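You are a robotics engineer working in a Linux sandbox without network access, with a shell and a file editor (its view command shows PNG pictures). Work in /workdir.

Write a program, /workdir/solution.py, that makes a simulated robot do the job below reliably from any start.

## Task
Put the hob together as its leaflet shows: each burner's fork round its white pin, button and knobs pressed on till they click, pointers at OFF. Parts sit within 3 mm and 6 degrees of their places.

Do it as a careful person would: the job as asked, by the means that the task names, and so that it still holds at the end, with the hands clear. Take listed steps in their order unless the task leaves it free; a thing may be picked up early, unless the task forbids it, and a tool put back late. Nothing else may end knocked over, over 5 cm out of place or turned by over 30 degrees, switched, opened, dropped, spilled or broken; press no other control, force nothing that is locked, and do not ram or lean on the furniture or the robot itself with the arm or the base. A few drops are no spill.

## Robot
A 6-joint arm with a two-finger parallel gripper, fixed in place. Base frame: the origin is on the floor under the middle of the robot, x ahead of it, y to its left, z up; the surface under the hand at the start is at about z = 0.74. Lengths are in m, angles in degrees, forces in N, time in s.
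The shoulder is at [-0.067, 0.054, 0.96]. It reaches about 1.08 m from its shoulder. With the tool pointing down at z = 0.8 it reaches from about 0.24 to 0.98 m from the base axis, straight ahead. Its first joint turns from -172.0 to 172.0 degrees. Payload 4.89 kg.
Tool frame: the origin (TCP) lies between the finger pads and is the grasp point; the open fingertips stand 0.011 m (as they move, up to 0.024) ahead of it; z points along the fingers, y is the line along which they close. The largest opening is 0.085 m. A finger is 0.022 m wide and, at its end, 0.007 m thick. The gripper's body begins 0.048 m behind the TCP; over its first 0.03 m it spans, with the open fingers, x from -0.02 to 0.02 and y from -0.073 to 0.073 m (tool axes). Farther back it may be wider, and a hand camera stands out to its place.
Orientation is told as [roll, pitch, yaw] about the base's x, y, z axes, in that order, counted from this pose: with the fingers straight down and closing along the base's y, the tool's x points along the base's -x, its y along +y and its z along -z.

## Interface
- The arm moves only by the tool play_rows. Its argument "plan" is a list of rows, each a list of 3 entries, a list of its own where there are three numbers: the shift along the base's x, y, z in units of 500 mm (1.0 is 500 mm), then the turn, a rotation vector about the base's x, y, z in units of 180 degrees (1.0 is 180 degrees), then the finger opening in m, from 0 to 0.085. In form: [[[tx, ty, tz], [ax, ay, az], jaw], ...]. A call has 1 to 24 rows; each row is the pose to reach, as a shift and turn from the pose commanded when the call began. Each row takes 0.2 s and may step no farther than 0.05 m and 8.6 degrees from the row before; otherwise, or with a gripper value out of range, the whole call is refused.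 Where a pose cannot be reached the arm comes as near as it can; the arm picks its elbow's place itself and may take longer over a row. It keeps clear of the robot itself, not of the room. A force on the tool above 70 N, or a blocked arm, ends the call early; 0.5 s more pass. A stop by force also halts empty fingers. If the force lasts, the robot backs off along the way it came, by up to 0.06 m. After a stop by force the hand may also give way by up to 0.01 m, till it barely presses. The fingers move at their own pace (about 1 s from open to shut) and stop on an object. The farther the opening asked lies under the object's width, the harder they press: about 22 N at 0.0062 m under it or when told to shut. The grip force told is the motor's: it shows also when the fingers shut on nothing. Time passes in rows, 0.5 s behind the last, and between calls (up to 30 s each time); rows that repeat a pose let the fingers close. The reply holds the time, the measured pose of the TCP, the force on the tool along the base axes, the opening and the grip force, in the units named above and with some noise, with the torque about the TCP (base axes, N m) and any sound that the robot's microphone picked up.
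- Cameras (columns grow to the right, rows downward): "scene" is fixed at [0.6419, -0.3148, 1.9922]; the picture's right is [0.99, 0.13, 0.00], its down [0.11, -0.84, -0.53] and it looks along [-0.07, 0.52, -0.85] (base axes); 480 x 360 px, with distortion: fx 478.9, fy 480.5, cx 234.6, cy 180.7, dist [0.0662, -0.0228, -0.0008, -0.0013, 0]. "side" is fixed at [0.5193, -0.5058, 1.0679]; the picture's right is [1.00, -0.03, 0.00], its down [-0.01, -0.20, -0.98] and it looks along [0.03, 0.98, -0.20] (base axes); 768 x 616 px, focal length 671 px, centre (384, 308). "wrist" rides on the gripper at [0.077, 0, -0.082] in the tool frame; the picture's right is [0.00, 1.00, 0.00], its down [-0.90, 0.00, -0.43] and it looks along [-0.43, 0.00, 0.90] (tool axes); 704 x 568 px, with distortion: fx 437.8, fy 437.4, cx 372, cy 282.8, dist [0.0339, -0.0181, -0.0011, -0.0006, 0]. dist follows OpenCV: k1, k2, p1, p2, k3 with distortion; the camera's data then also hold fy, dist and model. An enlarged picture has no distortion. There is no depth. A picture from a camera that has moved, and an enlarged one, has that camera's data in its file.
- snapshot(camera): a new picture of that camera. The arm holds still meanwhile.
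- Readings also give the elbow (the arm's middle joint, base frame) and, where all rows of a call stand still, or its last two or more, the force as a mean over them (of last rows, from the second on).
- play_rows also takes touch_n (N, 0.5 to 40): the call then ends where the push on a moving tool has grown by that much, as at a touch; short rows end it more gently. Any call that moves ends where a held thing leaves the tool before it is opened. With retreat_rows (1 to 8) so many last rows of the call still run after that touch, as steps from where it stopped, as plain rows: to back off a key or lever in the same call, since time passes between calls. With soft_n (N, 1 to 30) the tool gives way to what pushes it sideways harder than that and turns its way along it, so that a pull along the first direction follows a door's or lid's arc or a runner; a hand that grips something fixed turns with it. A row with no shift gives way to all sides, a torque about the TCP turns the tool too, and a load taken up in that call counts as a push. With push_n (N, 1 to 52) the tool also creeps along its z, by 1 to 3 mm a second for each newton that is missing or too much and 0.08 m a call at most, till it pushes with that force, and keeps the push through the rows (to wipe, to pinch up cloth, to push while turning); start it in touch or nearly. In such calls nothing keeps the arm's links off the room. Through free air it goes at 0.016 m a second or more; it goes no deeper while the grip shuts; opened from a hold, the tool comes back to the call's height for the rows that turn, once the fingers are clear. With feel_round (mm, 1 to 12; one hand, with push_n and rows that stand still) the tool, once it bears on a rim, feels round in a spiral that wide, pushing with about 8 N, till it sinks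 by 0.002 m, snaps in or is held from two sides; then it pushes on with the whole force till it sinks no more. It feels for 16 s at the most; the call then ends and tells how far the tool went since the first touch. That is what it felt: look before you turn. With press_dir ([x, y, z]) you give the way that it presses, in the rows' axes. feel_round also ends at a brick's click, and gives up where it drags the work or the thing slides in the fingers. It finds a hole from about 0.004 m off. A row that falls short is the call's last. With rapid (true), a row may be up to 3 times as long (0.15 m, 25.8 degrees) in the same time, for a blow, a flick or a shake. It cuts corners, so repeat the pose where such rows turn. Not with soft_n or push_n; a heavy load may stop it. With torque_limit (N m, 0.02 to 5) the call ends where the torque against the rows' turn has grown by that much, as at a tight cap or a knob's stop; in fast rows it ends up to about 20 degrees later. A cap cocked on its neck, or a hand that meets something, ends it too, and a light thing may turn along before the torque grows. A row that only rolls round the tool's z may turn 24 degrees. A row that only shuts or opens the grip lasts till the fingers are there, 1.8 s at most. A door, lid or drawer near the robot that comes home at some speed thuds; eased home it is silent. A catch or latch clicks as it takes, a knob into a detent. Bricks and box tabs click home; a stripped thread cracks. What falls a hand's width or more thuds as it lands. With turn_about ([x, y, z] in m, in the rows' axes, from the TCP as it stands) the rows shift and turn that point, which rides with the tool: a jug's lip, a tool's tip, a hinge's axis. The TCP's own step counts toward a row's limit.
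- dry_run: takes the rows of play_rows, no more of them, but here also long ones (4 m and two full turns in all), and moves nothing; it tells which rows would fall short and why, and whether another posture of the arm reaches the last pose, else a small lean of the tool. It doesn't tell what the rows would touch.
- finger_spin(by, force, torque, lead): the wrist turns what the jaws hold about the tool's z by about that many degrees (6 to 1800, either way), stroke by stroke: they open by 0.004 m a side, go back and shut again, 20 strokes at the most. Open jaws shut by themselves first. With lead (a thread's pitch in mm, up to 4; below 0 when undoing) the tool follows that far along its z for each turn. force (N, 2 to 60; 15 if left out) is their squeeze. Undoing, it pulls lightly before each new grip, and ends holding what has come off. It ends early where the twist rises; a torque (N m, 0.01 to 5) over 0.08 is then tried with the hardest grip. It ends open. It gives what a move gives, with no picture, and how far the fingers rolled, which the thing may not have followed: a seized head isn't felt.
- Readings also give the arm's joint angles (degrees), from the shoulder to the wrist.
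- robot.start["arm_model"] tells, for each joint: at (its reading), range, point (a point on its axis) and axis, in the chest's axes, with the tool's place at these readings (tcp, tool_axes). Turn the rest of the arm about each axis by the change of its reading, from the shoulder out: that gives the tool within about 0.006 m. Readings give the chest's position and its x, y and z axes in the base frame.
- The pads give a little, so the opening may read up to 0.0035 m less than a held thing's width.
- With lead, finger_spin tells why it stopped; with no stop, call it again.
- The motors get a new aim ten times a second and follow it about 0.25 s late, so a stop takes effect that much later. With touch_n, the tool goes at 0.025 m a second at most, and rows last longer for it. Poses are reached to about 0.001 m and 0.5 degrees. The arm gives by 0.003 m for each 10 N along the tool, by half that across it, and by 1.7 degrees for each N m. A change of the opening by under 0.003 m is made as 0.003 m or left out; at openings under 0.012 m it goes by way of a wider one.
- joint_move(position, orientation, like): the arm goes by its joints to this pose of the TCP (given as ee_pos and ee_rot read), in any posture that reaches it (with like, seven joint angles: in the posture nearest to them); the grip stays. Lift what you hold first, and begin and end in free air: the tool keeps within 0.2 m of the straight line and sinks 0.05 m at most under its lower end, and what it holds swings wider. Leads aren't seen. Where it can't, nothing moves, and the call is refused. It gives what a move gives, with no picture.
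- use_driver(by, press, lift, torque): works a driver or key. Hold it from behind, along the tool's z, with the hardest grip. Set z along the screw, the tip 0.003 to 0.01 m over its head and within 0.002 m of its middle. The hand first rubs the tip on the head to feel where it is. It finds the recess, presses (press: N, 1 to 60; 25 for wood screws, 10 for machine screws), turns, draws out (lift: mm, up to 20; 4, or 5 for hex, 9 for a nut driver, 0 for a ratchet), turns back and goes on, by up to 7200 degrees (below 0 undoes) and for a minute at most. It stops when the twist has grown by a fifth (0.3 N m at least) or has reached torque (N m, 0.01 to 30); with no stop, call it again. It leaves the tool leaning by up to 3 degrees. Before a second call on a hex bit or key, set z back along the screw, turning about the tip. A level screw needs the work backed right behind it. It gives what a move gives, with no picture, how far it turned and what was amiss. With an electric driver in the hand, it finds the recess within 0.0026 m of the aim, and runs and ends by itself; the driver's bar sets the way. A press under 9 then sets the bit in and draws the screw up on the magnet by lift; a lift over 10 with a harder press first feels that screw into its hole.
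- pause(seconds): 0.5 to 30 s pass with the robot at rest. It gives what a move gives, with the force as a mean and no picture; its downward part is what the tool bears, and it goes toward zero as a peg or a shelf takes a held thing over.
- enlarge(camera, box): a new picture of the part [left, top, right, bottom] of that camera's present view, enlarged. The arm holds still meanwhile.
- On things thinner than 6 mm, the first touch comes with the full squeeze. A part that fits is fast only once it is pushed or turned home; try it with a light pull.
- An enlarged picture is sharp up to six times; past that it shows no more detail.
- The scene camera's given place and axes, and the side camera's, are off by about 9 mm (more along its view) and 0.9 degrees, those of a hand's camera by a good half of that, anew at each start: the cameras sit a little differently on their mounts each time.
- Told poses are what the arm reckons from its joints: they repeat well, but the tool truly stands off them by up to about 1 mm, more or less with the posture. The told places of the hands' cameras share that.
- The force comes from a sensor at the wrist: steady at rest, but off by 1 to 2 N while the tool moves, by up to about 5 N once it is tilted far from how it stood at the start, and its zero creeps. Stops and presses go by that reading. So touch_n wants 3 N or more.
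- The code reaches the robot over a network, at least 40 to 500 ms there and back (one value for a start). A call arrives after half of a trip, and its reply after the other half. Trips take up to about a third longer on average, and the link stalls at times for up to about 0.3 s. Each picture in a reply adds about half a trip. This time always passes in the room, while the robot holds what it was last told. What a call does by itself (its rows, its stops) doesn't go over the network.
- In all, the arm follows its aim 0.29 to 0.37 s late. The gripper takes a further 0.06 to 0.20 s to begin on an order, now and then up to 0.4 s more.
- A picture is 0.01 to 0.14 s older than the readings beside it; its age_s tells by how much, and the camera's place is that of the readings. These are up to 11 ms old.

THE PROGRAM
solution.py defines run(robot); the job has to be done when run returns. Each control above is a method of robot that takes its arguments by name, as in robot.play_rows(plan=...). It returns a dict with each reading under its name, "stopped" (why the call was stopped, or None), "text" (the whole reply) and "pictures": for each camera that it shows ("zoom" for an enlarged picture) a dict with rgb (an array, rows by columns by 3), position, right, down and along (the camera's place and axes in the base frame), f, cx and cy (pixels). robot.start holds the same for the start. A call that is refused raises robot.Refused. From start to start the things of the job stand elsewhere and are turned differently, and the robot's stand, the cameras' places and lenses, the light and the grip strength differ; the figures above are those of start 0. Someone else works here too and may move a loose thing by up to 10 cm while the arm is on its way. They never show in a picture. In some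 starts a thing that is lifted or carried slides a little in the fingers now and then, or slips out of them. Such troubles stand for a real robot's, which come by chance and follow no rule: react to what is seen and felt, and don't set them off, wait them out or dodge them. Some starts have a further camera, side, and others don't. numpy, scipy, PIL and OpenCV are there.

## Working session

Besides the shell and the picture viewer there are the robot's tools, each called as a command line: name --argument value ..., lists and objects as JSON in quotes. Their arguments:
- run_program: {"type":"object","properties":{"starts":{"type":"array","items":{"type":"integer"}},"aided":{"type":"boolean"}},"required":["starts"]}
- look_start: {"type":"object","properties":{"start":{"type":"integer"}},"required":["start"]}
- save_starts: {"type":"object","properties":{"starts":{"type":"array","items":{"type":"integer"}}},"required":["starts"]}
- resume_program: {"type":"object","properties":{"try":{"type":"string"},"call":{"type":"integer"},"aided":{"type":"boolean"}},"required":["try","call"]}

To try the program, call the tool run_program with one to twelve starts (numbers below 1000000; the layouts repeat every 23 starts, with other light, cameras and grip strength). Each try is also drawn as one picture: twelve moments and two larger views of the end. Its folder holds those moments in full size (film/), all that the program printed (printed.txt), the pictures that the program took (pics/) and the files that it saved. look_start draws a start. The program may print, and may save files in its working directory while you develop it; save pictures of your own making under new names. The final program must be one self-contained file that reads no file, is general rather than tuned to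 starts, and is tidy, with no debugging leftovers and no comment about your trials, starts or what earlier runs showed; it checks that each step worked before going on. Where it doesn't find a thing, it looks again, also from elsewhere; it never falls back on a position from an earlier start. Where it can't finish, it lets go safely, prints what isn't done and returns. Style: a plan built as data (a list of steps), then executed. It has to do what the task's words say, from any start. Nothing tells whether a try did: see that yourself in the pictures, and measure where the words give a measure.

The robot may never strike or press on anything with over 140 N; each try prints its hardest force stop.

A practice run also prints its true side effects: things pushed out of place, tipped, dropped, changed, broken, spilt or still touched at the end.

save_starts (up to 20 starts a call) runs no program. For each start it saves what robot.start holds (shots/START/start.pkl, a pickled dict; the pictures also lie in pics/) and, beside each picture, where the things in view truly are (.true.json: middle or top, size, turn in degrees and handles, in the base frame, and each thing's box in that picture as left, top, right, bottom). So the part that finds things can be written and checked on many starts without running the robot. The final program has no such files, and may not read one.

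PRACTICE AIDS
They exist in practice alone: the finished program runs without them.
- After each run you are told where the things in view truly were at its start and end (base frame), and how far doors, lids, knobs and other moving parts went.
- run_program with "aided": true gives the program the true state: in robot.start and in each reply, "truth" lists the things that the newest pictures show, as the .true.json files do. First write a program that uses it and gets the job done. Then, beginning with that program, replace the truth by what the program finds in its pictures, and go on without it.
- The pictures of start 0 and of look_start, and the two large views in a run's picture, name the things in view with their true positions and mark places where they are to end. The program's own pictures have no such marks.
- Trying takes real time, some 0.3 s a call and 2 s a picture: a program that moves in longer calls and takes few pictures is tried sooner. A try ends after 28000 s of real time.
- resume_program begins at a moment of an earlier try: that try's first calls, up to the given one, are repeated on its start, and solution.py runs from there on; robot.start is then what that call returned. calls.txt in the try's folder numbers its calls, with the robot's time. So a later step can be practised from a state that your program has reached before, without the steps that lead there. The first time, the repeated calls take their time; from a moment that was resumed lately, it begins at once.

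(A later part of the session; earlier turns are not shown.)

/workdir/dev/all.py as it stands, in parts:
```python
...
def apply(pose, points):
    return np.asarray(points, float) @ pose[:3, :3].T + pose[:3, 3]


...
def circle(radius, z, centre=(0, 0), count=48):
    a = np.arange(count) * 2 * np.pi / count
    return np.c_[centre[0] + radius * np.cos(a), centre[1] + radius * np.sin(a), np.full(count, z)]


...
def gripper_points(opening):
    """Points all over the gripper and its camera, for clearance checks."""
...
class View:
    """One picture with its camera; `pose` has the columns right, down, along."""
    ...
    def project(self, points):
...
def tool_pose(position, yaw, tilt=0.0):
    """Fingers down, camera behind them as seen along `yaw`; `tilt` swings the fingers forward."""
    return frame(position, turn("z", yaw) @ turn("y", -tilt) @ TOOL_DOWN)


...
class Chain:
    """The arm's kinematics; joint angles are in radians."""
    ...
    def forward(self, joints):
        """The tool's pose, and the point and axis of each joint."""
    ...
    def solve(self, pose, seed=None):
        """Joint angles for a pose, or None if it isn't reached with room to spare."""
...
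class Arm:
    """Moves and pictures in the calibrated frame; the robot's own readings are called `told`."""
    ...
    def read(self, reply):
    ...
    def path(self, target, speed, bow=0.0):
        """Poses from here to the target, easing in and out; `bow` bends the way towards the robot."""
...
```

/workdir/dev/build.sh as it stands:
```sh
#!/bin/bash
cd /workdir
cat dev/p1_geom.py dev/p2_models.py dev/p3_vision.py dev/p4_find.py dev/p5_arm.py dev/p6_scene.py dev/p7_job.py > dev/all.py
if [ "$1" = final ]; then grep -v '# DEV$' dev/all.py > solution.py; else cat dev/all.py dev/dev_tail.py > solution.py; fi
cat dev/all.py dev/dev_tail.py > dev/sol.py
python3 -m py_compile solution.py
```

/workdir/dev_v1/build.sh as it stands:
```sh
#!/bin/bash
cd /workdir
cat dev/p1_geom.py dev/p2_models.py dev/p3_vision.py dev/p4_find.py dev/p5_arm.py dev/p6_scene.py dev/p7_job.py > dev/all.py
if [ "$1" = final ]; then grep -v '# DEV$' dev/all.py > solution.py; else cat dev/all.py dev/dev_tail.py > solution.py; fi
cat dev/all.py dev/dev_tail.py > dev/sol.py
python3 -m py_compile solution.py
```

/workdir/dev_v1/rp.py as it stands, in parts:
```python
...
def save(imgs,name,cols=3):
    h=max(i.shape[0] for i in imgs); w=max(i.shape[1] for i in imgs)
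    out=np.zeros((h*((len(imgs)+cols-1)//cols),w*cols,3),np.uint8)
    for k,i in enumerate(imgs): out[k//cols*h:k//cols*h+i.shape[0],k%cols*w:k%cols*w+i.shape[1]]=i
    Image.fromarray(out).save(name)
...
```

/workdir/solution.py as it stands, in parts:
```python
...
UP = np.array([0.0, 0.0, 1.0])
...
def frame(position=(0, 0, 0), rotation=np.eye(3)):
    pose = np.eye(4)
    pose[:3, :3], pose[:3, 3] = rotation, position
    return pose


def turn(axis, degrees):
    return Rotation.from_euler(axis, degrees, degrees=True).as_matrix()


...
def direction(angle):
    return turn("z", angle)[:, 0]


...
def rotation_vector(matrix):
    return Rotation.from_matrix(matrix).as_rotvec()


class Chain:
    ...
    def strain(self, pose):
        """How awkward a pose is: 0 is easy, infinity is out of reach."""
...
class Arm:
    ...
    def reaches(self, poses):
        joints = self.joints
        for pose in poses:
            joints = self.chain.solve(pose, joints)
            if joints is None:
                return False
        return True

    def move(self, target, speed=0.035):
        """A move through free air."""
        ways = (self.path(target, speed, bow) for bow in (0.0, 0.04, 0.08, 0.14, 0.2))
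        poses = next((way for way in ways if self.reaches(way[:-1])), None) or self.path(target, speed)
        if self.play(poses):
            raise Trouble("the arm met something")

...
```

```bash
cd /workdir; python3 - <<'E'
import sys; sys.path.insert(0,'/workdir/dev')
from rp import *
r=pickle.load(open('runs/014_start10/rec.pkl','rb')) if os.path.exists('runs/014_start10/rec.pkl') else None
print(r is None, os.listdir('runs/014_start10'))
sh=pickle.load(open('runs/014_start10/shots.pkl','rb'))
print([(s[0],np.degrees(s[3]).round()) for s in sh])
print(open('runs/014_start10/log.txt').read()[:3000])
E
```

```text
True ['log.txt', 'film', 'calls.txt', 'solution.py', 'printed.txt', 'shots.pkl', 'pics', 'film.png']
[('hand0_0', array([ -3.,  18., 101., 119.,  90.,  -3.])), ('hand90_0', array([ -3.,  18., 102., 119.,  90., -93.])), ('hand0_-60', array([-2., 55., 45., 40., 92., -2.])), ('hand0_45', array([ -5.,  17., 132., 194.,  86.,  -3.])), ('small burner base side', array([-25.,  15.,  83.,  98.,  90., -25.])), ('large burner base side', array([-25.,  15.,  84.,  99.,  90., -25.])), ('small flame ring side', array([-25.,  15.,  84.,  98.,  90., -25.])), ('large flame ring side', array([-25.,  15.,  83.,  98.,  90., -25.])), ('small burner cap side', array([-25.,  15.,  83.,  98.,  90., -25.])), ('large burner cap side', array([-25.,  15.,  83.,  98.,  90., -25.])), ('igniter button side', array([-25.,  15.,  83.,  98.,  90., -25.])), ('knob side', array([-25.,  15.,  84.,  99.,  90., -25.])), ('knob side', array([-25.,  15.,  83.,  98.,  90., -25.]))]
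[3] sight 0.81 0.96 1.0
[5] calib 0 25 (0.98, 1.0)
[7] calib -75 15 (0.98, 1.0)
[9] calib -90 -12 (0.98, 1.0)
[11] calib -30 -15 (0.98, 0.97)
[14] calib 75 15 (0.98, 1.0)
[16] calib 90 -12 (1.0, 1.0)
[18] calib 140 0 (0.99, 0.96)
[20] calib 20 0 (0.97, 1.0)
[20] mount [-0.06  1.02  3.9 ] [-0.51 -0.06 -0.07] offsets [ 0.   -0.   -0.04  0.07 -0.01  0.  ] hob [635.24 652.75 796.  ] -47.18008746398107 res [0.29 0.24 0.24 0.24 0.28 0.27 0.26 0.25 0.25]
[22] survey -0.03 -0.35 missing ['large burner base', 'small flame ring', 'small burner cap', 'igniter button', 'knob', 'pan support']
[24] survey -0.13 0 missing ['small flame ring', 'pan support']
[26] survey -0.03 0.35 missing []
[35]  pick small burner base [716.54 224.07 741.19] lean 0 yaw -9 tilt 0 open 0.057999999999999996 cost 0.02
[37]   seen d(-0.1 0.0 -0.2 | 0.0 -0.0 0.2)
[39]   close 0.97 1.0 d(0.2 -0.1 -0.3 | -0.0 -0.0 0.2)
[41]   width 45.9
[43]   grip 0.85 0.83 d(0.3 0.7 -0.1 | 0.2 -0.1 -0.7)
[49]     ! 101.7 thud None [0.7797, 0.31, 1.0493] 0.0847
[50] survey -0.03 -0.35 missing ['small burner base']
[52] survey -0.13 0 missing ['small burner base']
[54] survey -0.03 0.35 missing ['small burner base']
[56] survey -0.12 0.22 missing ['small burner base']
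[58] survey 0.12 0.4 missing ['small burner base']
[60] survey -0.1 0.55 missing ['small burner base']
[62] survey -0.12 -0.22 missing ['small burner base']
[64] survey 0.12 -0.4 missing ['small burner base']
[66] survey -0.1 -0.55 missing ['small burner base']
[68] survey -0.2 0 missing ['small burner base', 'large burner cap']
[70] survey 0.05 -0.25 missing ['small burner base']
[72] survey 0.05 0.25 missing ['small burner base']
[74] survey -0.03 -0.35 missing ['small burner base']
[76] survey -0.13 0 missing ['small burner base']
[78] survey -0.03 0.35 missing ['small burner base']
[80] survey -0.12 0.22 missing ['small burner base']
[82] survey 0.12 0.4 missing ['small burner base']
[84] survey -0.1 0.55 missing ['small burner base']
[86] survey -0.12 -0.22 missing ['small burner base']
[88] survey 0.12 -0.4 missing ['small burner base']
[90] survey -0.1 -0.55 missing ['small burner base']
[92] survey -0.2 0 missing ['small burner base']
[94] survey 0.05 -0.25 missing ['small burner base']
[96] survey 0.05 0.25 missing ['small burner base']
[98] survey -0.03 -0.35 missing ['small burner base']
[100] survey -0.13 0 missing ['small burner base']
[102] survey -0.03 0.35 missing ['small burner base']
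[104] survey -0.12 0.22 missing ['small burner base']
[106] survey 0.12 0.4 missing ['small burner base']
[108] survey -0.1 0.55 missing ['small burner base']
[110] survey -0.12 -0.22 missing ['small burner base', 'large flame ring']
[112] survey 0.12 -0.4 missing ['small burner base', 'small flame ring']
[114] survey -0.1 -0.55 missing ['small burner base', 'small flame ring']
[116] survey -0.2 0 missing ['small burner base', 'small flame ring']
[118] survey 0.05 -0.25 missing ['small burner base', 'small flame ring']
[120] survey 0.05 0.25
```

```bash
cd /workdir; cat > /tmp/t1.py <<'E'
import sys; sys.path.insert(0,'/workdir/dev')
from rp import *
sh=pickle.load(open('runs/014_start10/shots.pkl','rb'))
st=pickle.load(open('shots/10/start.pkl','rb')); ch=Chain(st)
ims=[]
for name,p,pose,j,op,ih in sh[:4]:
    v=View(p); img=np.ascontiguousarray(p['rgb']).copy(); print(img.shape)
    for q in v.project(apply(pose,gripper_points(0.085))): cv2.circle(img,tuple(np.rint(q).astype(int).tolist()),1,(255,0,0),-1)
    _,pts,ax=ch.forward(j)
    for q in v.project(pts): cv2.circle(img,tuple(np.rint(q).astype(int).tolist()),4,(255,255,0),-1)
    ims.append(img)
save(ims,'/tmp/a.png',2)
save([s[1]['rgb'] for s in sh[4:12]],'/tmp/b.png',4)
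class R: start=st
arm=Arm(R); arm.joints=sh[4][3]; arm.told=sh[4][2]
for p in arm.path(tool_pose((0.66,-0.13,1.03),90,-75),0.035):
    j=ch.solve(p,arm.joints); print(None if j is None else np.degrees(j).round())
    if j is not None: arm.joints=j
E
python3 /tmp/t1.py
```

```text
(616, 768, 3)
(616, 768, 3)
(616, 768, 3)
(616, 768, 3)
[-25.  16.  82.  97.  90. -26.]
[-24.  17.  80.  94.  92. -28.]
[-23.  19.  78.  91.  94. -32.]
[-22.  21.  75.  87.  96. -35.]
[-21.  22.  73.  84.  98. -37.]
[-20.  24.  71.  82. 101. -40.]
[-19.  26.  69.  80. 104. -42.]
[-18.  27.  68.  78. 107. -44.]
[-17.  28.  67.  76. 110. -46.]
[-16.  29.  67.  76. 114. -48.]
[-14.  29.  67.  75. 117. -50.]
[-13.  30.  68.  75. 121. -52.]
[-12.  30.  69.  76. 125. -54.]
[-11.  30.  71.  77. 129. -56.]
[ -9.  29.  73.  79. 133. -57.]
[ -8.  29.  75.  81. 137. -59.]
[ -7.  29.  78.  84. 141. -62.]
[ -6.  28.  82.  88. 145. -64.]
[ -5.  27.  86.  93. 149. -68.]
[ -4.  27.  90. 100. 154. -72.]
[ -4.  26.  94. 110. 158. -78.]
[ -3.  27.  99. 123. 162. -87.]
[ -3.  28. 102. 135. 164. -96.]
[  -3.   28.  103.  142.  165. -101.]
```

View /tmp/a.png

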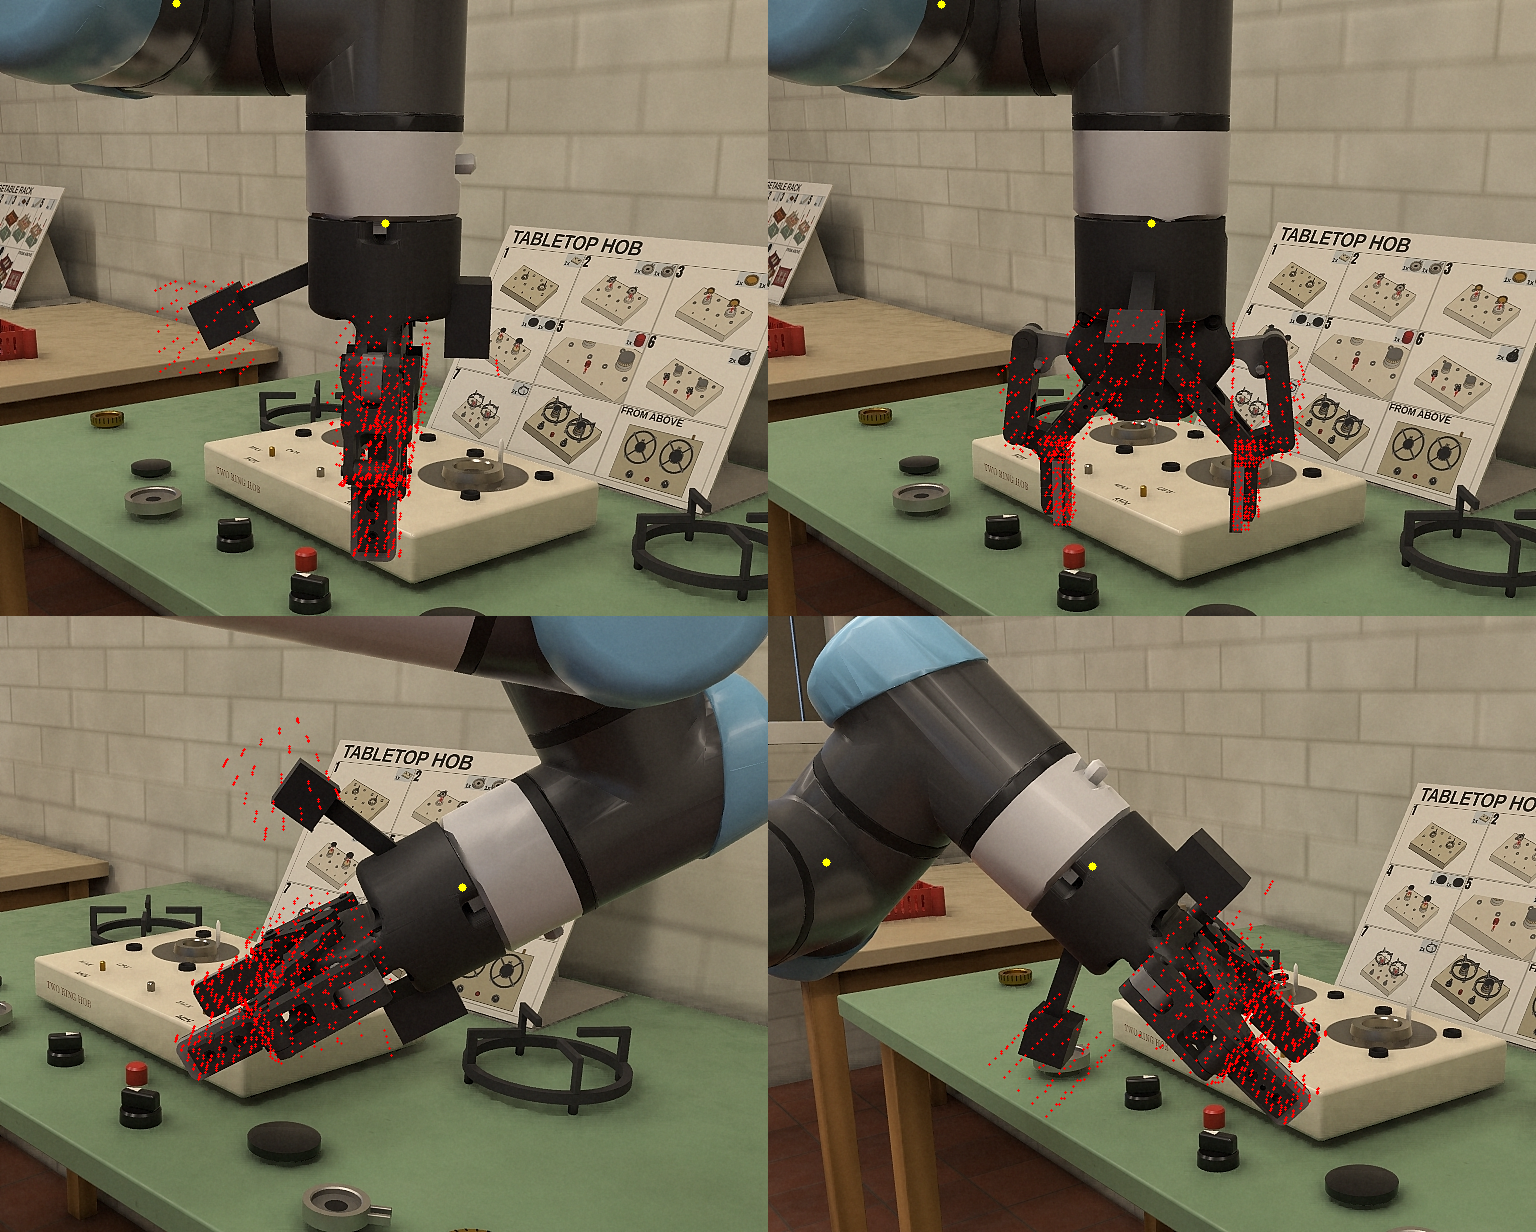

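View /tmp/b.png

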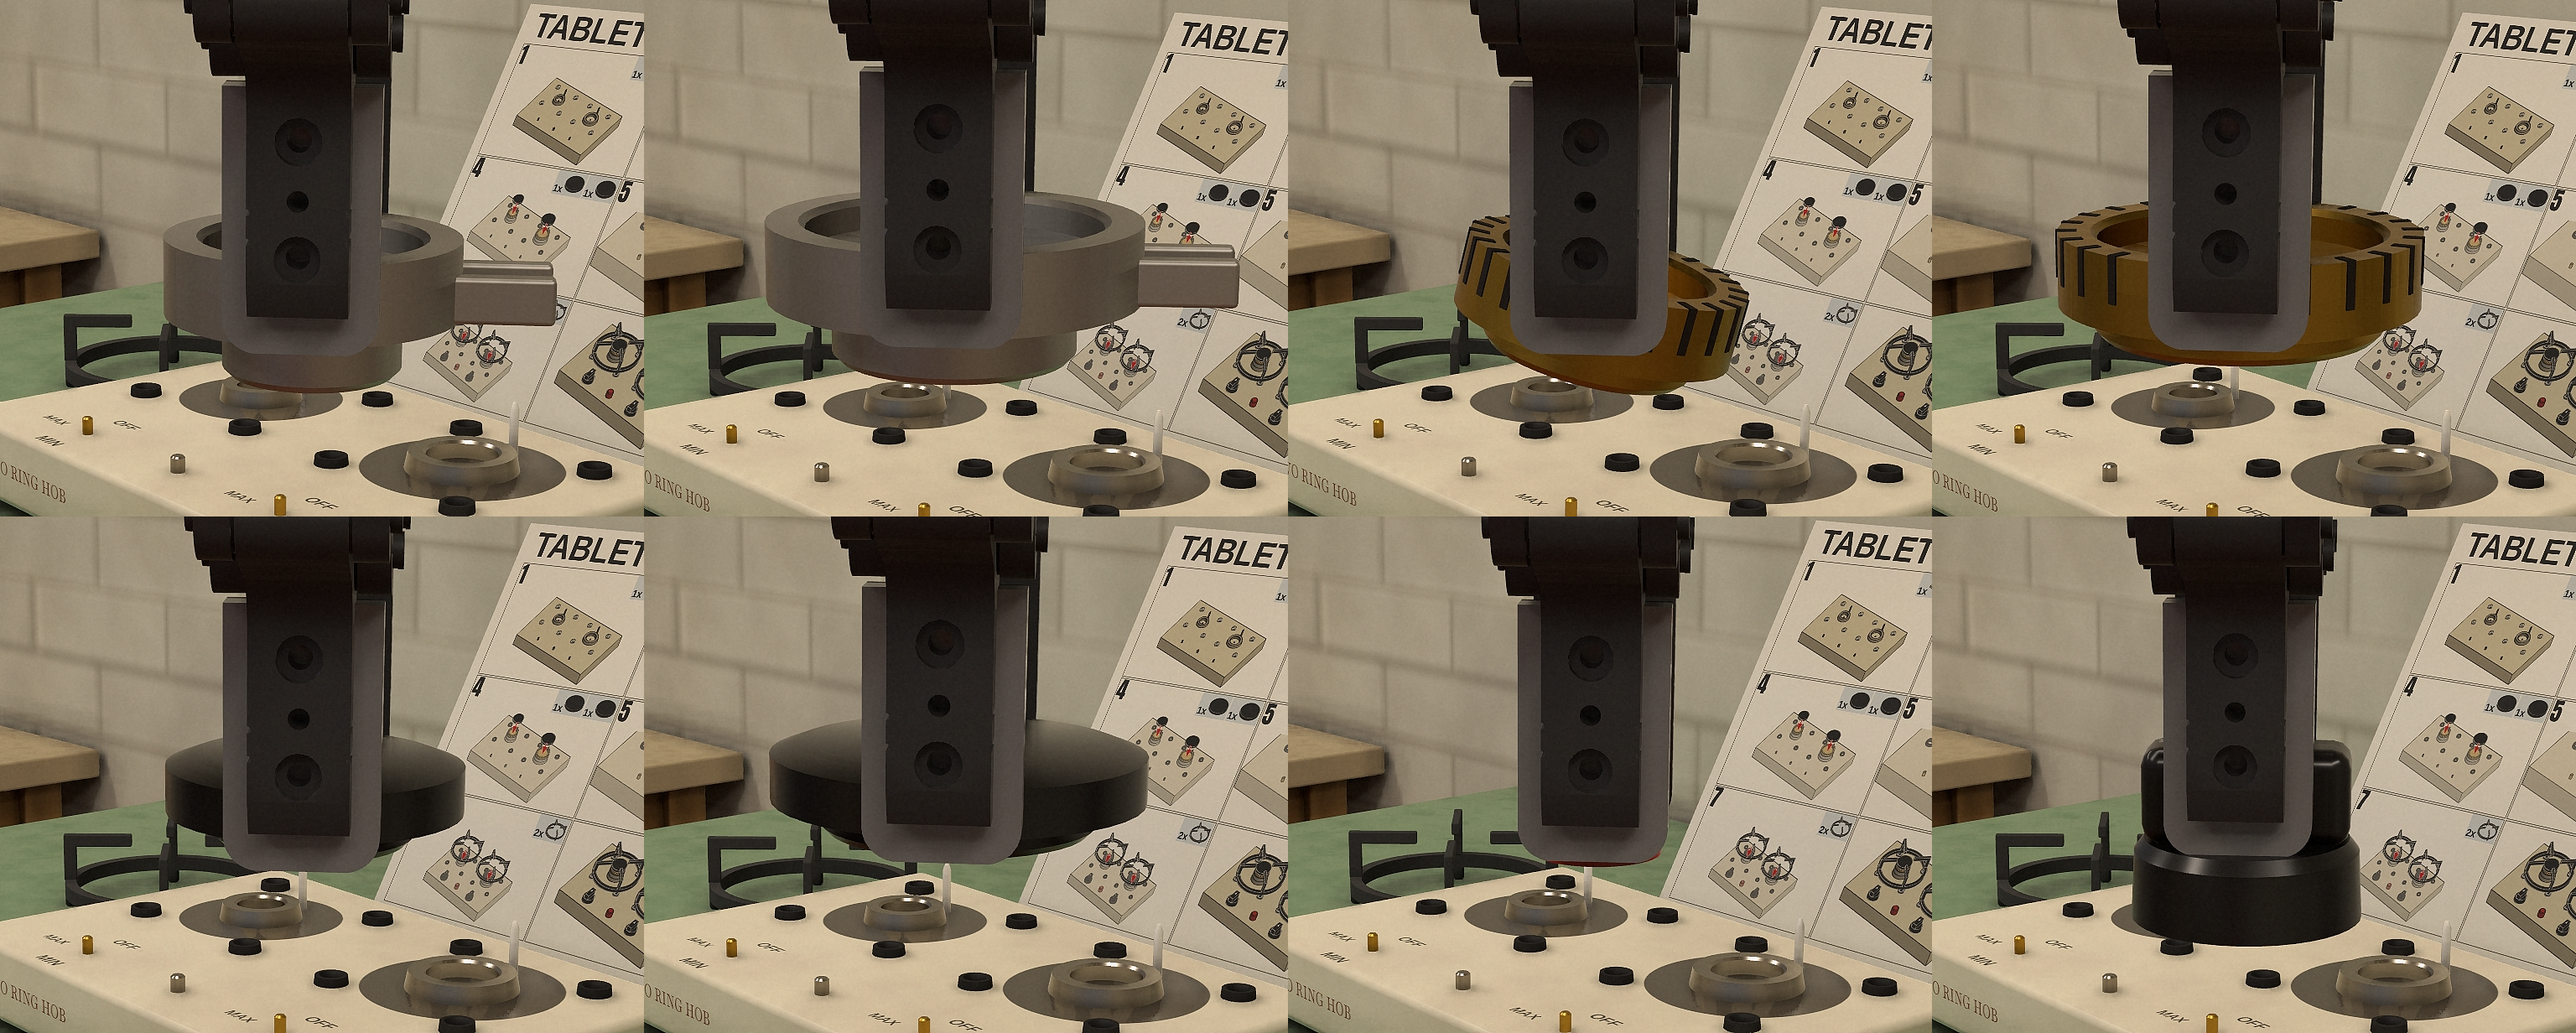

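```bash
cd /workdir; cat > dev/x_dry.py <<'E'

def run(robot):
    arm = Arm(robot); rng = np.random.default_rng(1); out = []
    arm.move(tool_pose((0.45, 0.45, 1.0), 45, 0))
    while len(out) < 500:
        b, r = rng.uniform(10, 85), rng.uniform(0.48, 1.0)
        yaw, tilt, roll = b + rng.uniform(-170, 170), rng.choice([-68, -57, -45, -30, 30, 42, 52]), rng.choice([0, 0, -25, 25])
        pose = tool_pose(arm.chain.foot + r * direction(b) + UP * rng.choice([0.77, 0.9]), yaw, tilt) @ frame((0, 0, 0), turn('x', roll))
        j = arm.chain.solve(pose)
        if j is None or not np.isfinite(arm.chain.strain(pose)): continue
        way = arm.path(pose, 0.045); way = way[::-1][::2][::-1]
        rows = [[((a[:3, 3] - arm.told[:3, 3]) / 0.5).tolist(), (rotation_vector(a[:3, :3] @ arm.told[:3, :3].T) / np.pi).tolist(), 0.085] for a in way][-24:]
        try: text = robot.dry_run(plan=rows)['text']
        except robot.Refused as e: text = 'REFUSED ' + str(e)
        out.append((b, r, yaw - b, tilt, roll, np.degrees(j), len(rows), arm.reaches(way), text))
    _pickle.dump(out, open('dry.pkl', 'wb'))
E
dev/build.sh; cat dev/x_dry.py >> solution.py
```

```text
(no output)
```

run_program --starts '[10]'

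```text
start 10: the program ran to its end; ended at 142 s after 501 calls; force stops 0; side effects: none; picture: runs/015_start10/film.png
truly, at the start (base frame, m): tabletop hob middle [0.617, 0.635, 0.783], turned -47.0 degrees; small burner base middle [0.723, 0.222, 0.751], turned -99.0 degrees; small flame ring middle [0.206, 0.935, 0.748], turned -68.0 degrees; small burner cap middle [0.325, 0.729, 0.747], turned 125.0 degrees; pan support middle [0.489, 0.939, 0.766], turned 50.0 degrees; large burner base middle [0.367, 0.602, 0.751], turned -6.0 degrees; large flame ring middle [0.804, 0.174, 0.748], turned -20.0 degrees; large burner cap middle [0.679, 0.338, 0.747], turned 140.0 degrees; pan support middle [0.915, 0.5, 0.766], turned 142.0 degrees; hob knob middle [0.469, 0.513, 0.753], turned -76.0 degrees; hob knob middle [0.559, 0.384, 0.753], turned 69.0 degrees; igniter button middle [0.544, 0.466, 0.748], turned -102.0 degrees
truly, at the end (base frame, m): tabletop hob middle [0.617, 0.635, 0.783], turned -47.0 degrees; small burner base middle [0.723, 0.222, 0.751], turned -99.0 degrees; small flame ring middle [0.206, 0.935, 0.748], turned -68.0 degrees; small burner cap middle [0.325, 0.729, 0.747], turned 125.0 degrees; pan support middle [0.489, 0.939, 0.766], turned 50.0 degrees; large burner base middle [0.367, 0.602, 0.751], turned -6.0 degrees; large flame ring middle [0.804, 0.174, 0.748], turned -20.0 degrees; large burner cap middle [0.679, 0.338, 0.747], turned 140.0 degrees; pan support middle [0.915, 0.5, 0.766], turned 142.0 degrees; hob knob middle [0.469, 0.513, 0.753], turned -76.0 degrees; hob knob middle [0.559, 0.384, 0.753], turned 69.0 degrees; igniter button middle [0.544, 0.466, 0.748], turned -102.0 degrees
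```

```bash
cd /workdir; python3 - <<'E'
import pickle,re,collections,numpy as np
np.set_printoptions(precision=0,suppress=True,linewidth=200)
o=pickle.load(open('runs/015_start10/dry.pkl','rb'))
c=collections.Counter(re.sub(r'[-\d.]+','N',x[-1])[:200] for x in o)
for k,v in c.most_common(8): print(v,k)
ok=c.most_common(1)[0][0]
bad=[x for x in o if re.sub(r'[-\d.]+','N',x[-1])[:200]!=ok]
for x in bad[:50]: print('r %.2f yaw %4.0f tilt %3d roll %3d'%x[1:5],x[5],x[6],x[7],x[8][:170].replace('\n',' '))
E
```

```text
478 every row is in reach
7 would fall short: row N, N (row N: joint N at its end (N is at the shoulder); short by N m and N degrees; another posture of the arm reaches the last pose)
3 would fall short: row N (row N: joint N at its end (N is at the shoulder); short by N m and N degrees; another posture of the arm reaches the last pose)
3 would fall short: row N, N (row N: the arm would meet the robot's body; short by N m and N degrees; no clear posture reaches the last pose from here; it does with the tool turned by [N, N, N] degrees 
3 would fall short: row N, N, N (row N: the arm would meet the robot's body; short by N m and N degrees; another posture of the arm reaches the last pose)
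2 would fall short: row N, N, N, N (row N: the arm would meet the robot's body; short by N m and N degrees; another posture of the arm reaches the last pose)
2 would fall short: row N (row N: the arm would meet the robot's body; short by N m and N degrees; no clear posture reaches the last pose from here; it does with the tool turned by [N, N, N] degrees abo
2 would fall short: row N, N, N (row N: the arm would meet the robot's body; short by N m and N degrees; no clear posture reaches the last pose from here; it does with the tool turned by [N, N, N] degre
r 0.96 yaw  148 tilt -68 roll -25 [  79.   81.   28.  160.  147. -156.] 16 True would fall short: row 13, 14, 15, 16 (row 13: the arm would meet the robot's body; short by 0.003 m and 1.0 degrees; another posture of the arm reaches the last pose)
r 0.67 yaw -165 tilt  30 roll   0 [ 17.  47.  58.  76. 101. 160.] 16 True would fall short: row 16 (row 16: joint 6 at its end (1 is at the shoulder); short by 0.002 m and 28.0 degrees; another posture of the arm reaches the last pose)
r 0.66 yaw  106 tilt -68 roll   0 [  65.   58.   96.  174.  157. -111.] 14 True would fall short: row 13, 14 (row 13: the arm would meet the robot's body; short by 0.014 m and 8.0 degrees; no clear posture reaches the last pose from here; it does wit
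r 0.88 yaw -142 tilt -57 roll -25 [ -2.  52.  84. 195.  70. 152.] 19 True would fall short: row 18, 19 (row 18: joint 6 at its end (1 is at the shoulder); short by 0.004 m and 37.0 degrees; another posture of the arm reaches the last pose)
r 0.56 yaw -160 tilt -30 roll  25 [-19.  15. 120. 132.  52. 122.] 16 True would fall short: row 15, 16 (row 15: joint 6 at its end (1 is at the shoulder); short by 0.005 m and 56.0 degrees; another posture of the arm reaches the last pose)
r 0.84 yaw  139 tilt -45 roll  25 [  73.   59.   88.  197.   89. -158.] 18 True would fall short: row 17, 18 (row 17: joint 6 at its end (1 is at the shoulder); short by 0.004 m and 30.0 degrees; another posture of the arm reaches the last pose)
r 0.58 yaw  164 tilt -30 roll -25 [  75.   22.  118.  163.  122. -164.] 16 True would fall short: row 15, 16 (row 15: joint 6 at its end (1 is at the shoulder); short by 0.002 m and 23.0 degrees; another posture of the arm reaches the last pose)
r 0.59 yaw  152 tilt -68 roll -25 [  69.   62.  113.  228.  145. -159.] 16 True would fall short: row 13, 14, 15, 16 (row 13: the arm would meet the robot's body; short by 0.007 m and 4.0 degrees; another posture of the arm reaches the last pose)
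r 0.55 yaw  125 tilt -68 roll   0 [  44.   39.  125.  214.  144. -146.] 14 True would fall short: row 12, 13, 14 (row 12: the arm would meet the robot's body; short by 0.006 m and 5.0 degrees; another posture of the arm reaches the last pose)
r 0.61 yaw -154 tilt -68 roll   0 [-14.  38. 130. 221.  38. 149.] 18 True would fall short: row 18 (row 18: joint 6 at its end (1 is at the shoulder); short by 0.002 m and 31.0 degrees; another posture of the arm reaches the last pose)
r 0.64 yaw   82 tilt -68 roll  25 [  92.   44.  104.  175.  158. -109.] 16 True would fall short: row 15, 16 (row 15: the arm would meet the robot's body; short by 0.024 m and 10.0 degrees; no clear posture reaches the last pose from here; it does wi
r 0.51 yaw   96 tilt -68 roll  25 [  24.   39.  130.  218.  149. -134.] 12 True would fall short: row 10, 11, 12 (row 10: the arm would meet the robot's body; short by 0.004 m and 1.0 degrees; another posture of the arm reaches the last pose)
r 0.73 yaw -142 tilt -57 roll -25 [ -6.  40. 113. 211.  67. 151.] 19 True would fall short: row 18, 19 (row 18: joint 6 at its end (1 is at the shoulder); short by 0.004 m and 38.0 degrees; another posture of the arm reaches the last pose)
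r 0.70 yaw   94 tilt -68 roll   0 [ 27.  59.  81. 132. 158. -81.] 11 True would fall short: row 11 (row 11: the arm would meet the robot's body; short by 0.008 m and 2.0 degrees; no clear posture reaches the last pose from here; it does with th
r 0.70 yaw  133 tilt -68 roll -25 [  87.   62.   89.  176.  158. -125.] 16 True would fall short: row 14, 15, 16 (row 14: the arm would meet the robot's body; short by 0.009 m and 4.0 degrees; no clear posture reaches the last pose from here; it does
r 0.87 yaw  104 tilt -68 roll   0 [  71.   66.   50.  136.  157. -111.] 14 True would fall short: row 13, 14 (row 13: the arm would meet the robot's body; short by 0.016 m and 6.0 degrees; no clear posture reaches the last pose from here; it does wit
r 0.77 yaw   94 tilt -68 roll  25 [  36.   70.   78.  198.  148. -135.] 13 True would fall short: row 11, 12, 13 (row 11: the arm would meet the robot's body; short by 0.012 m and 4.0 degrees; another posture of the arm reaches the last pose)
r 0.61 yaw  139 tilt -68 roll -25 [  40.   42.  111.  187.  156. -136.] 13 True would fall short: row 11, 12, 13 (row 11: the arm would meet the robot's body; short by 0.005 m and 3.0 degrees; no clear posture reaches the last pose from here; it does
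r 0.82 yaw  126 tilt -57 roll -25 [  29.   58.   58.  118.  150. -108.] 11 True would fall short: row 11 (row 11: the arm would meet the robot's body; short by 0.015 m and 4.0 degrees; no clear posture reaches the last pose from here; it does with th
r 0.60 yaw -162 tilt -57 roll   0 [ -3.  52. 130. 229.  53. 151.] 17 True would fall short: row 17 (row 17: joint 6 at its end (1 is at the shoulder); short by 0.002 m and 30.0 degrees; another posture of the arm reaches the last pose)
r 0.50 yaw  139 tilt -45 roll  25 [  63.   51.  144.  245.   80. -166.] 18 True would fall short: row 17, 18 (row 17: joint 6 at its end (1 is at the shoulder); short by 0.002 m and 20.0 degrees; another posture of the arm reaches the last pose)
r 0.53 yaw -162 tilt -68 roll -25 [ 16.  42. 144. 256.  81. 167.] 19 True would fall short: row 18, 19 (row 18: joint 6 at its end (1 is at the shoulder); short by 0.003 m and 21.0 degrees; another posture of the arm reaches the last pose)
```

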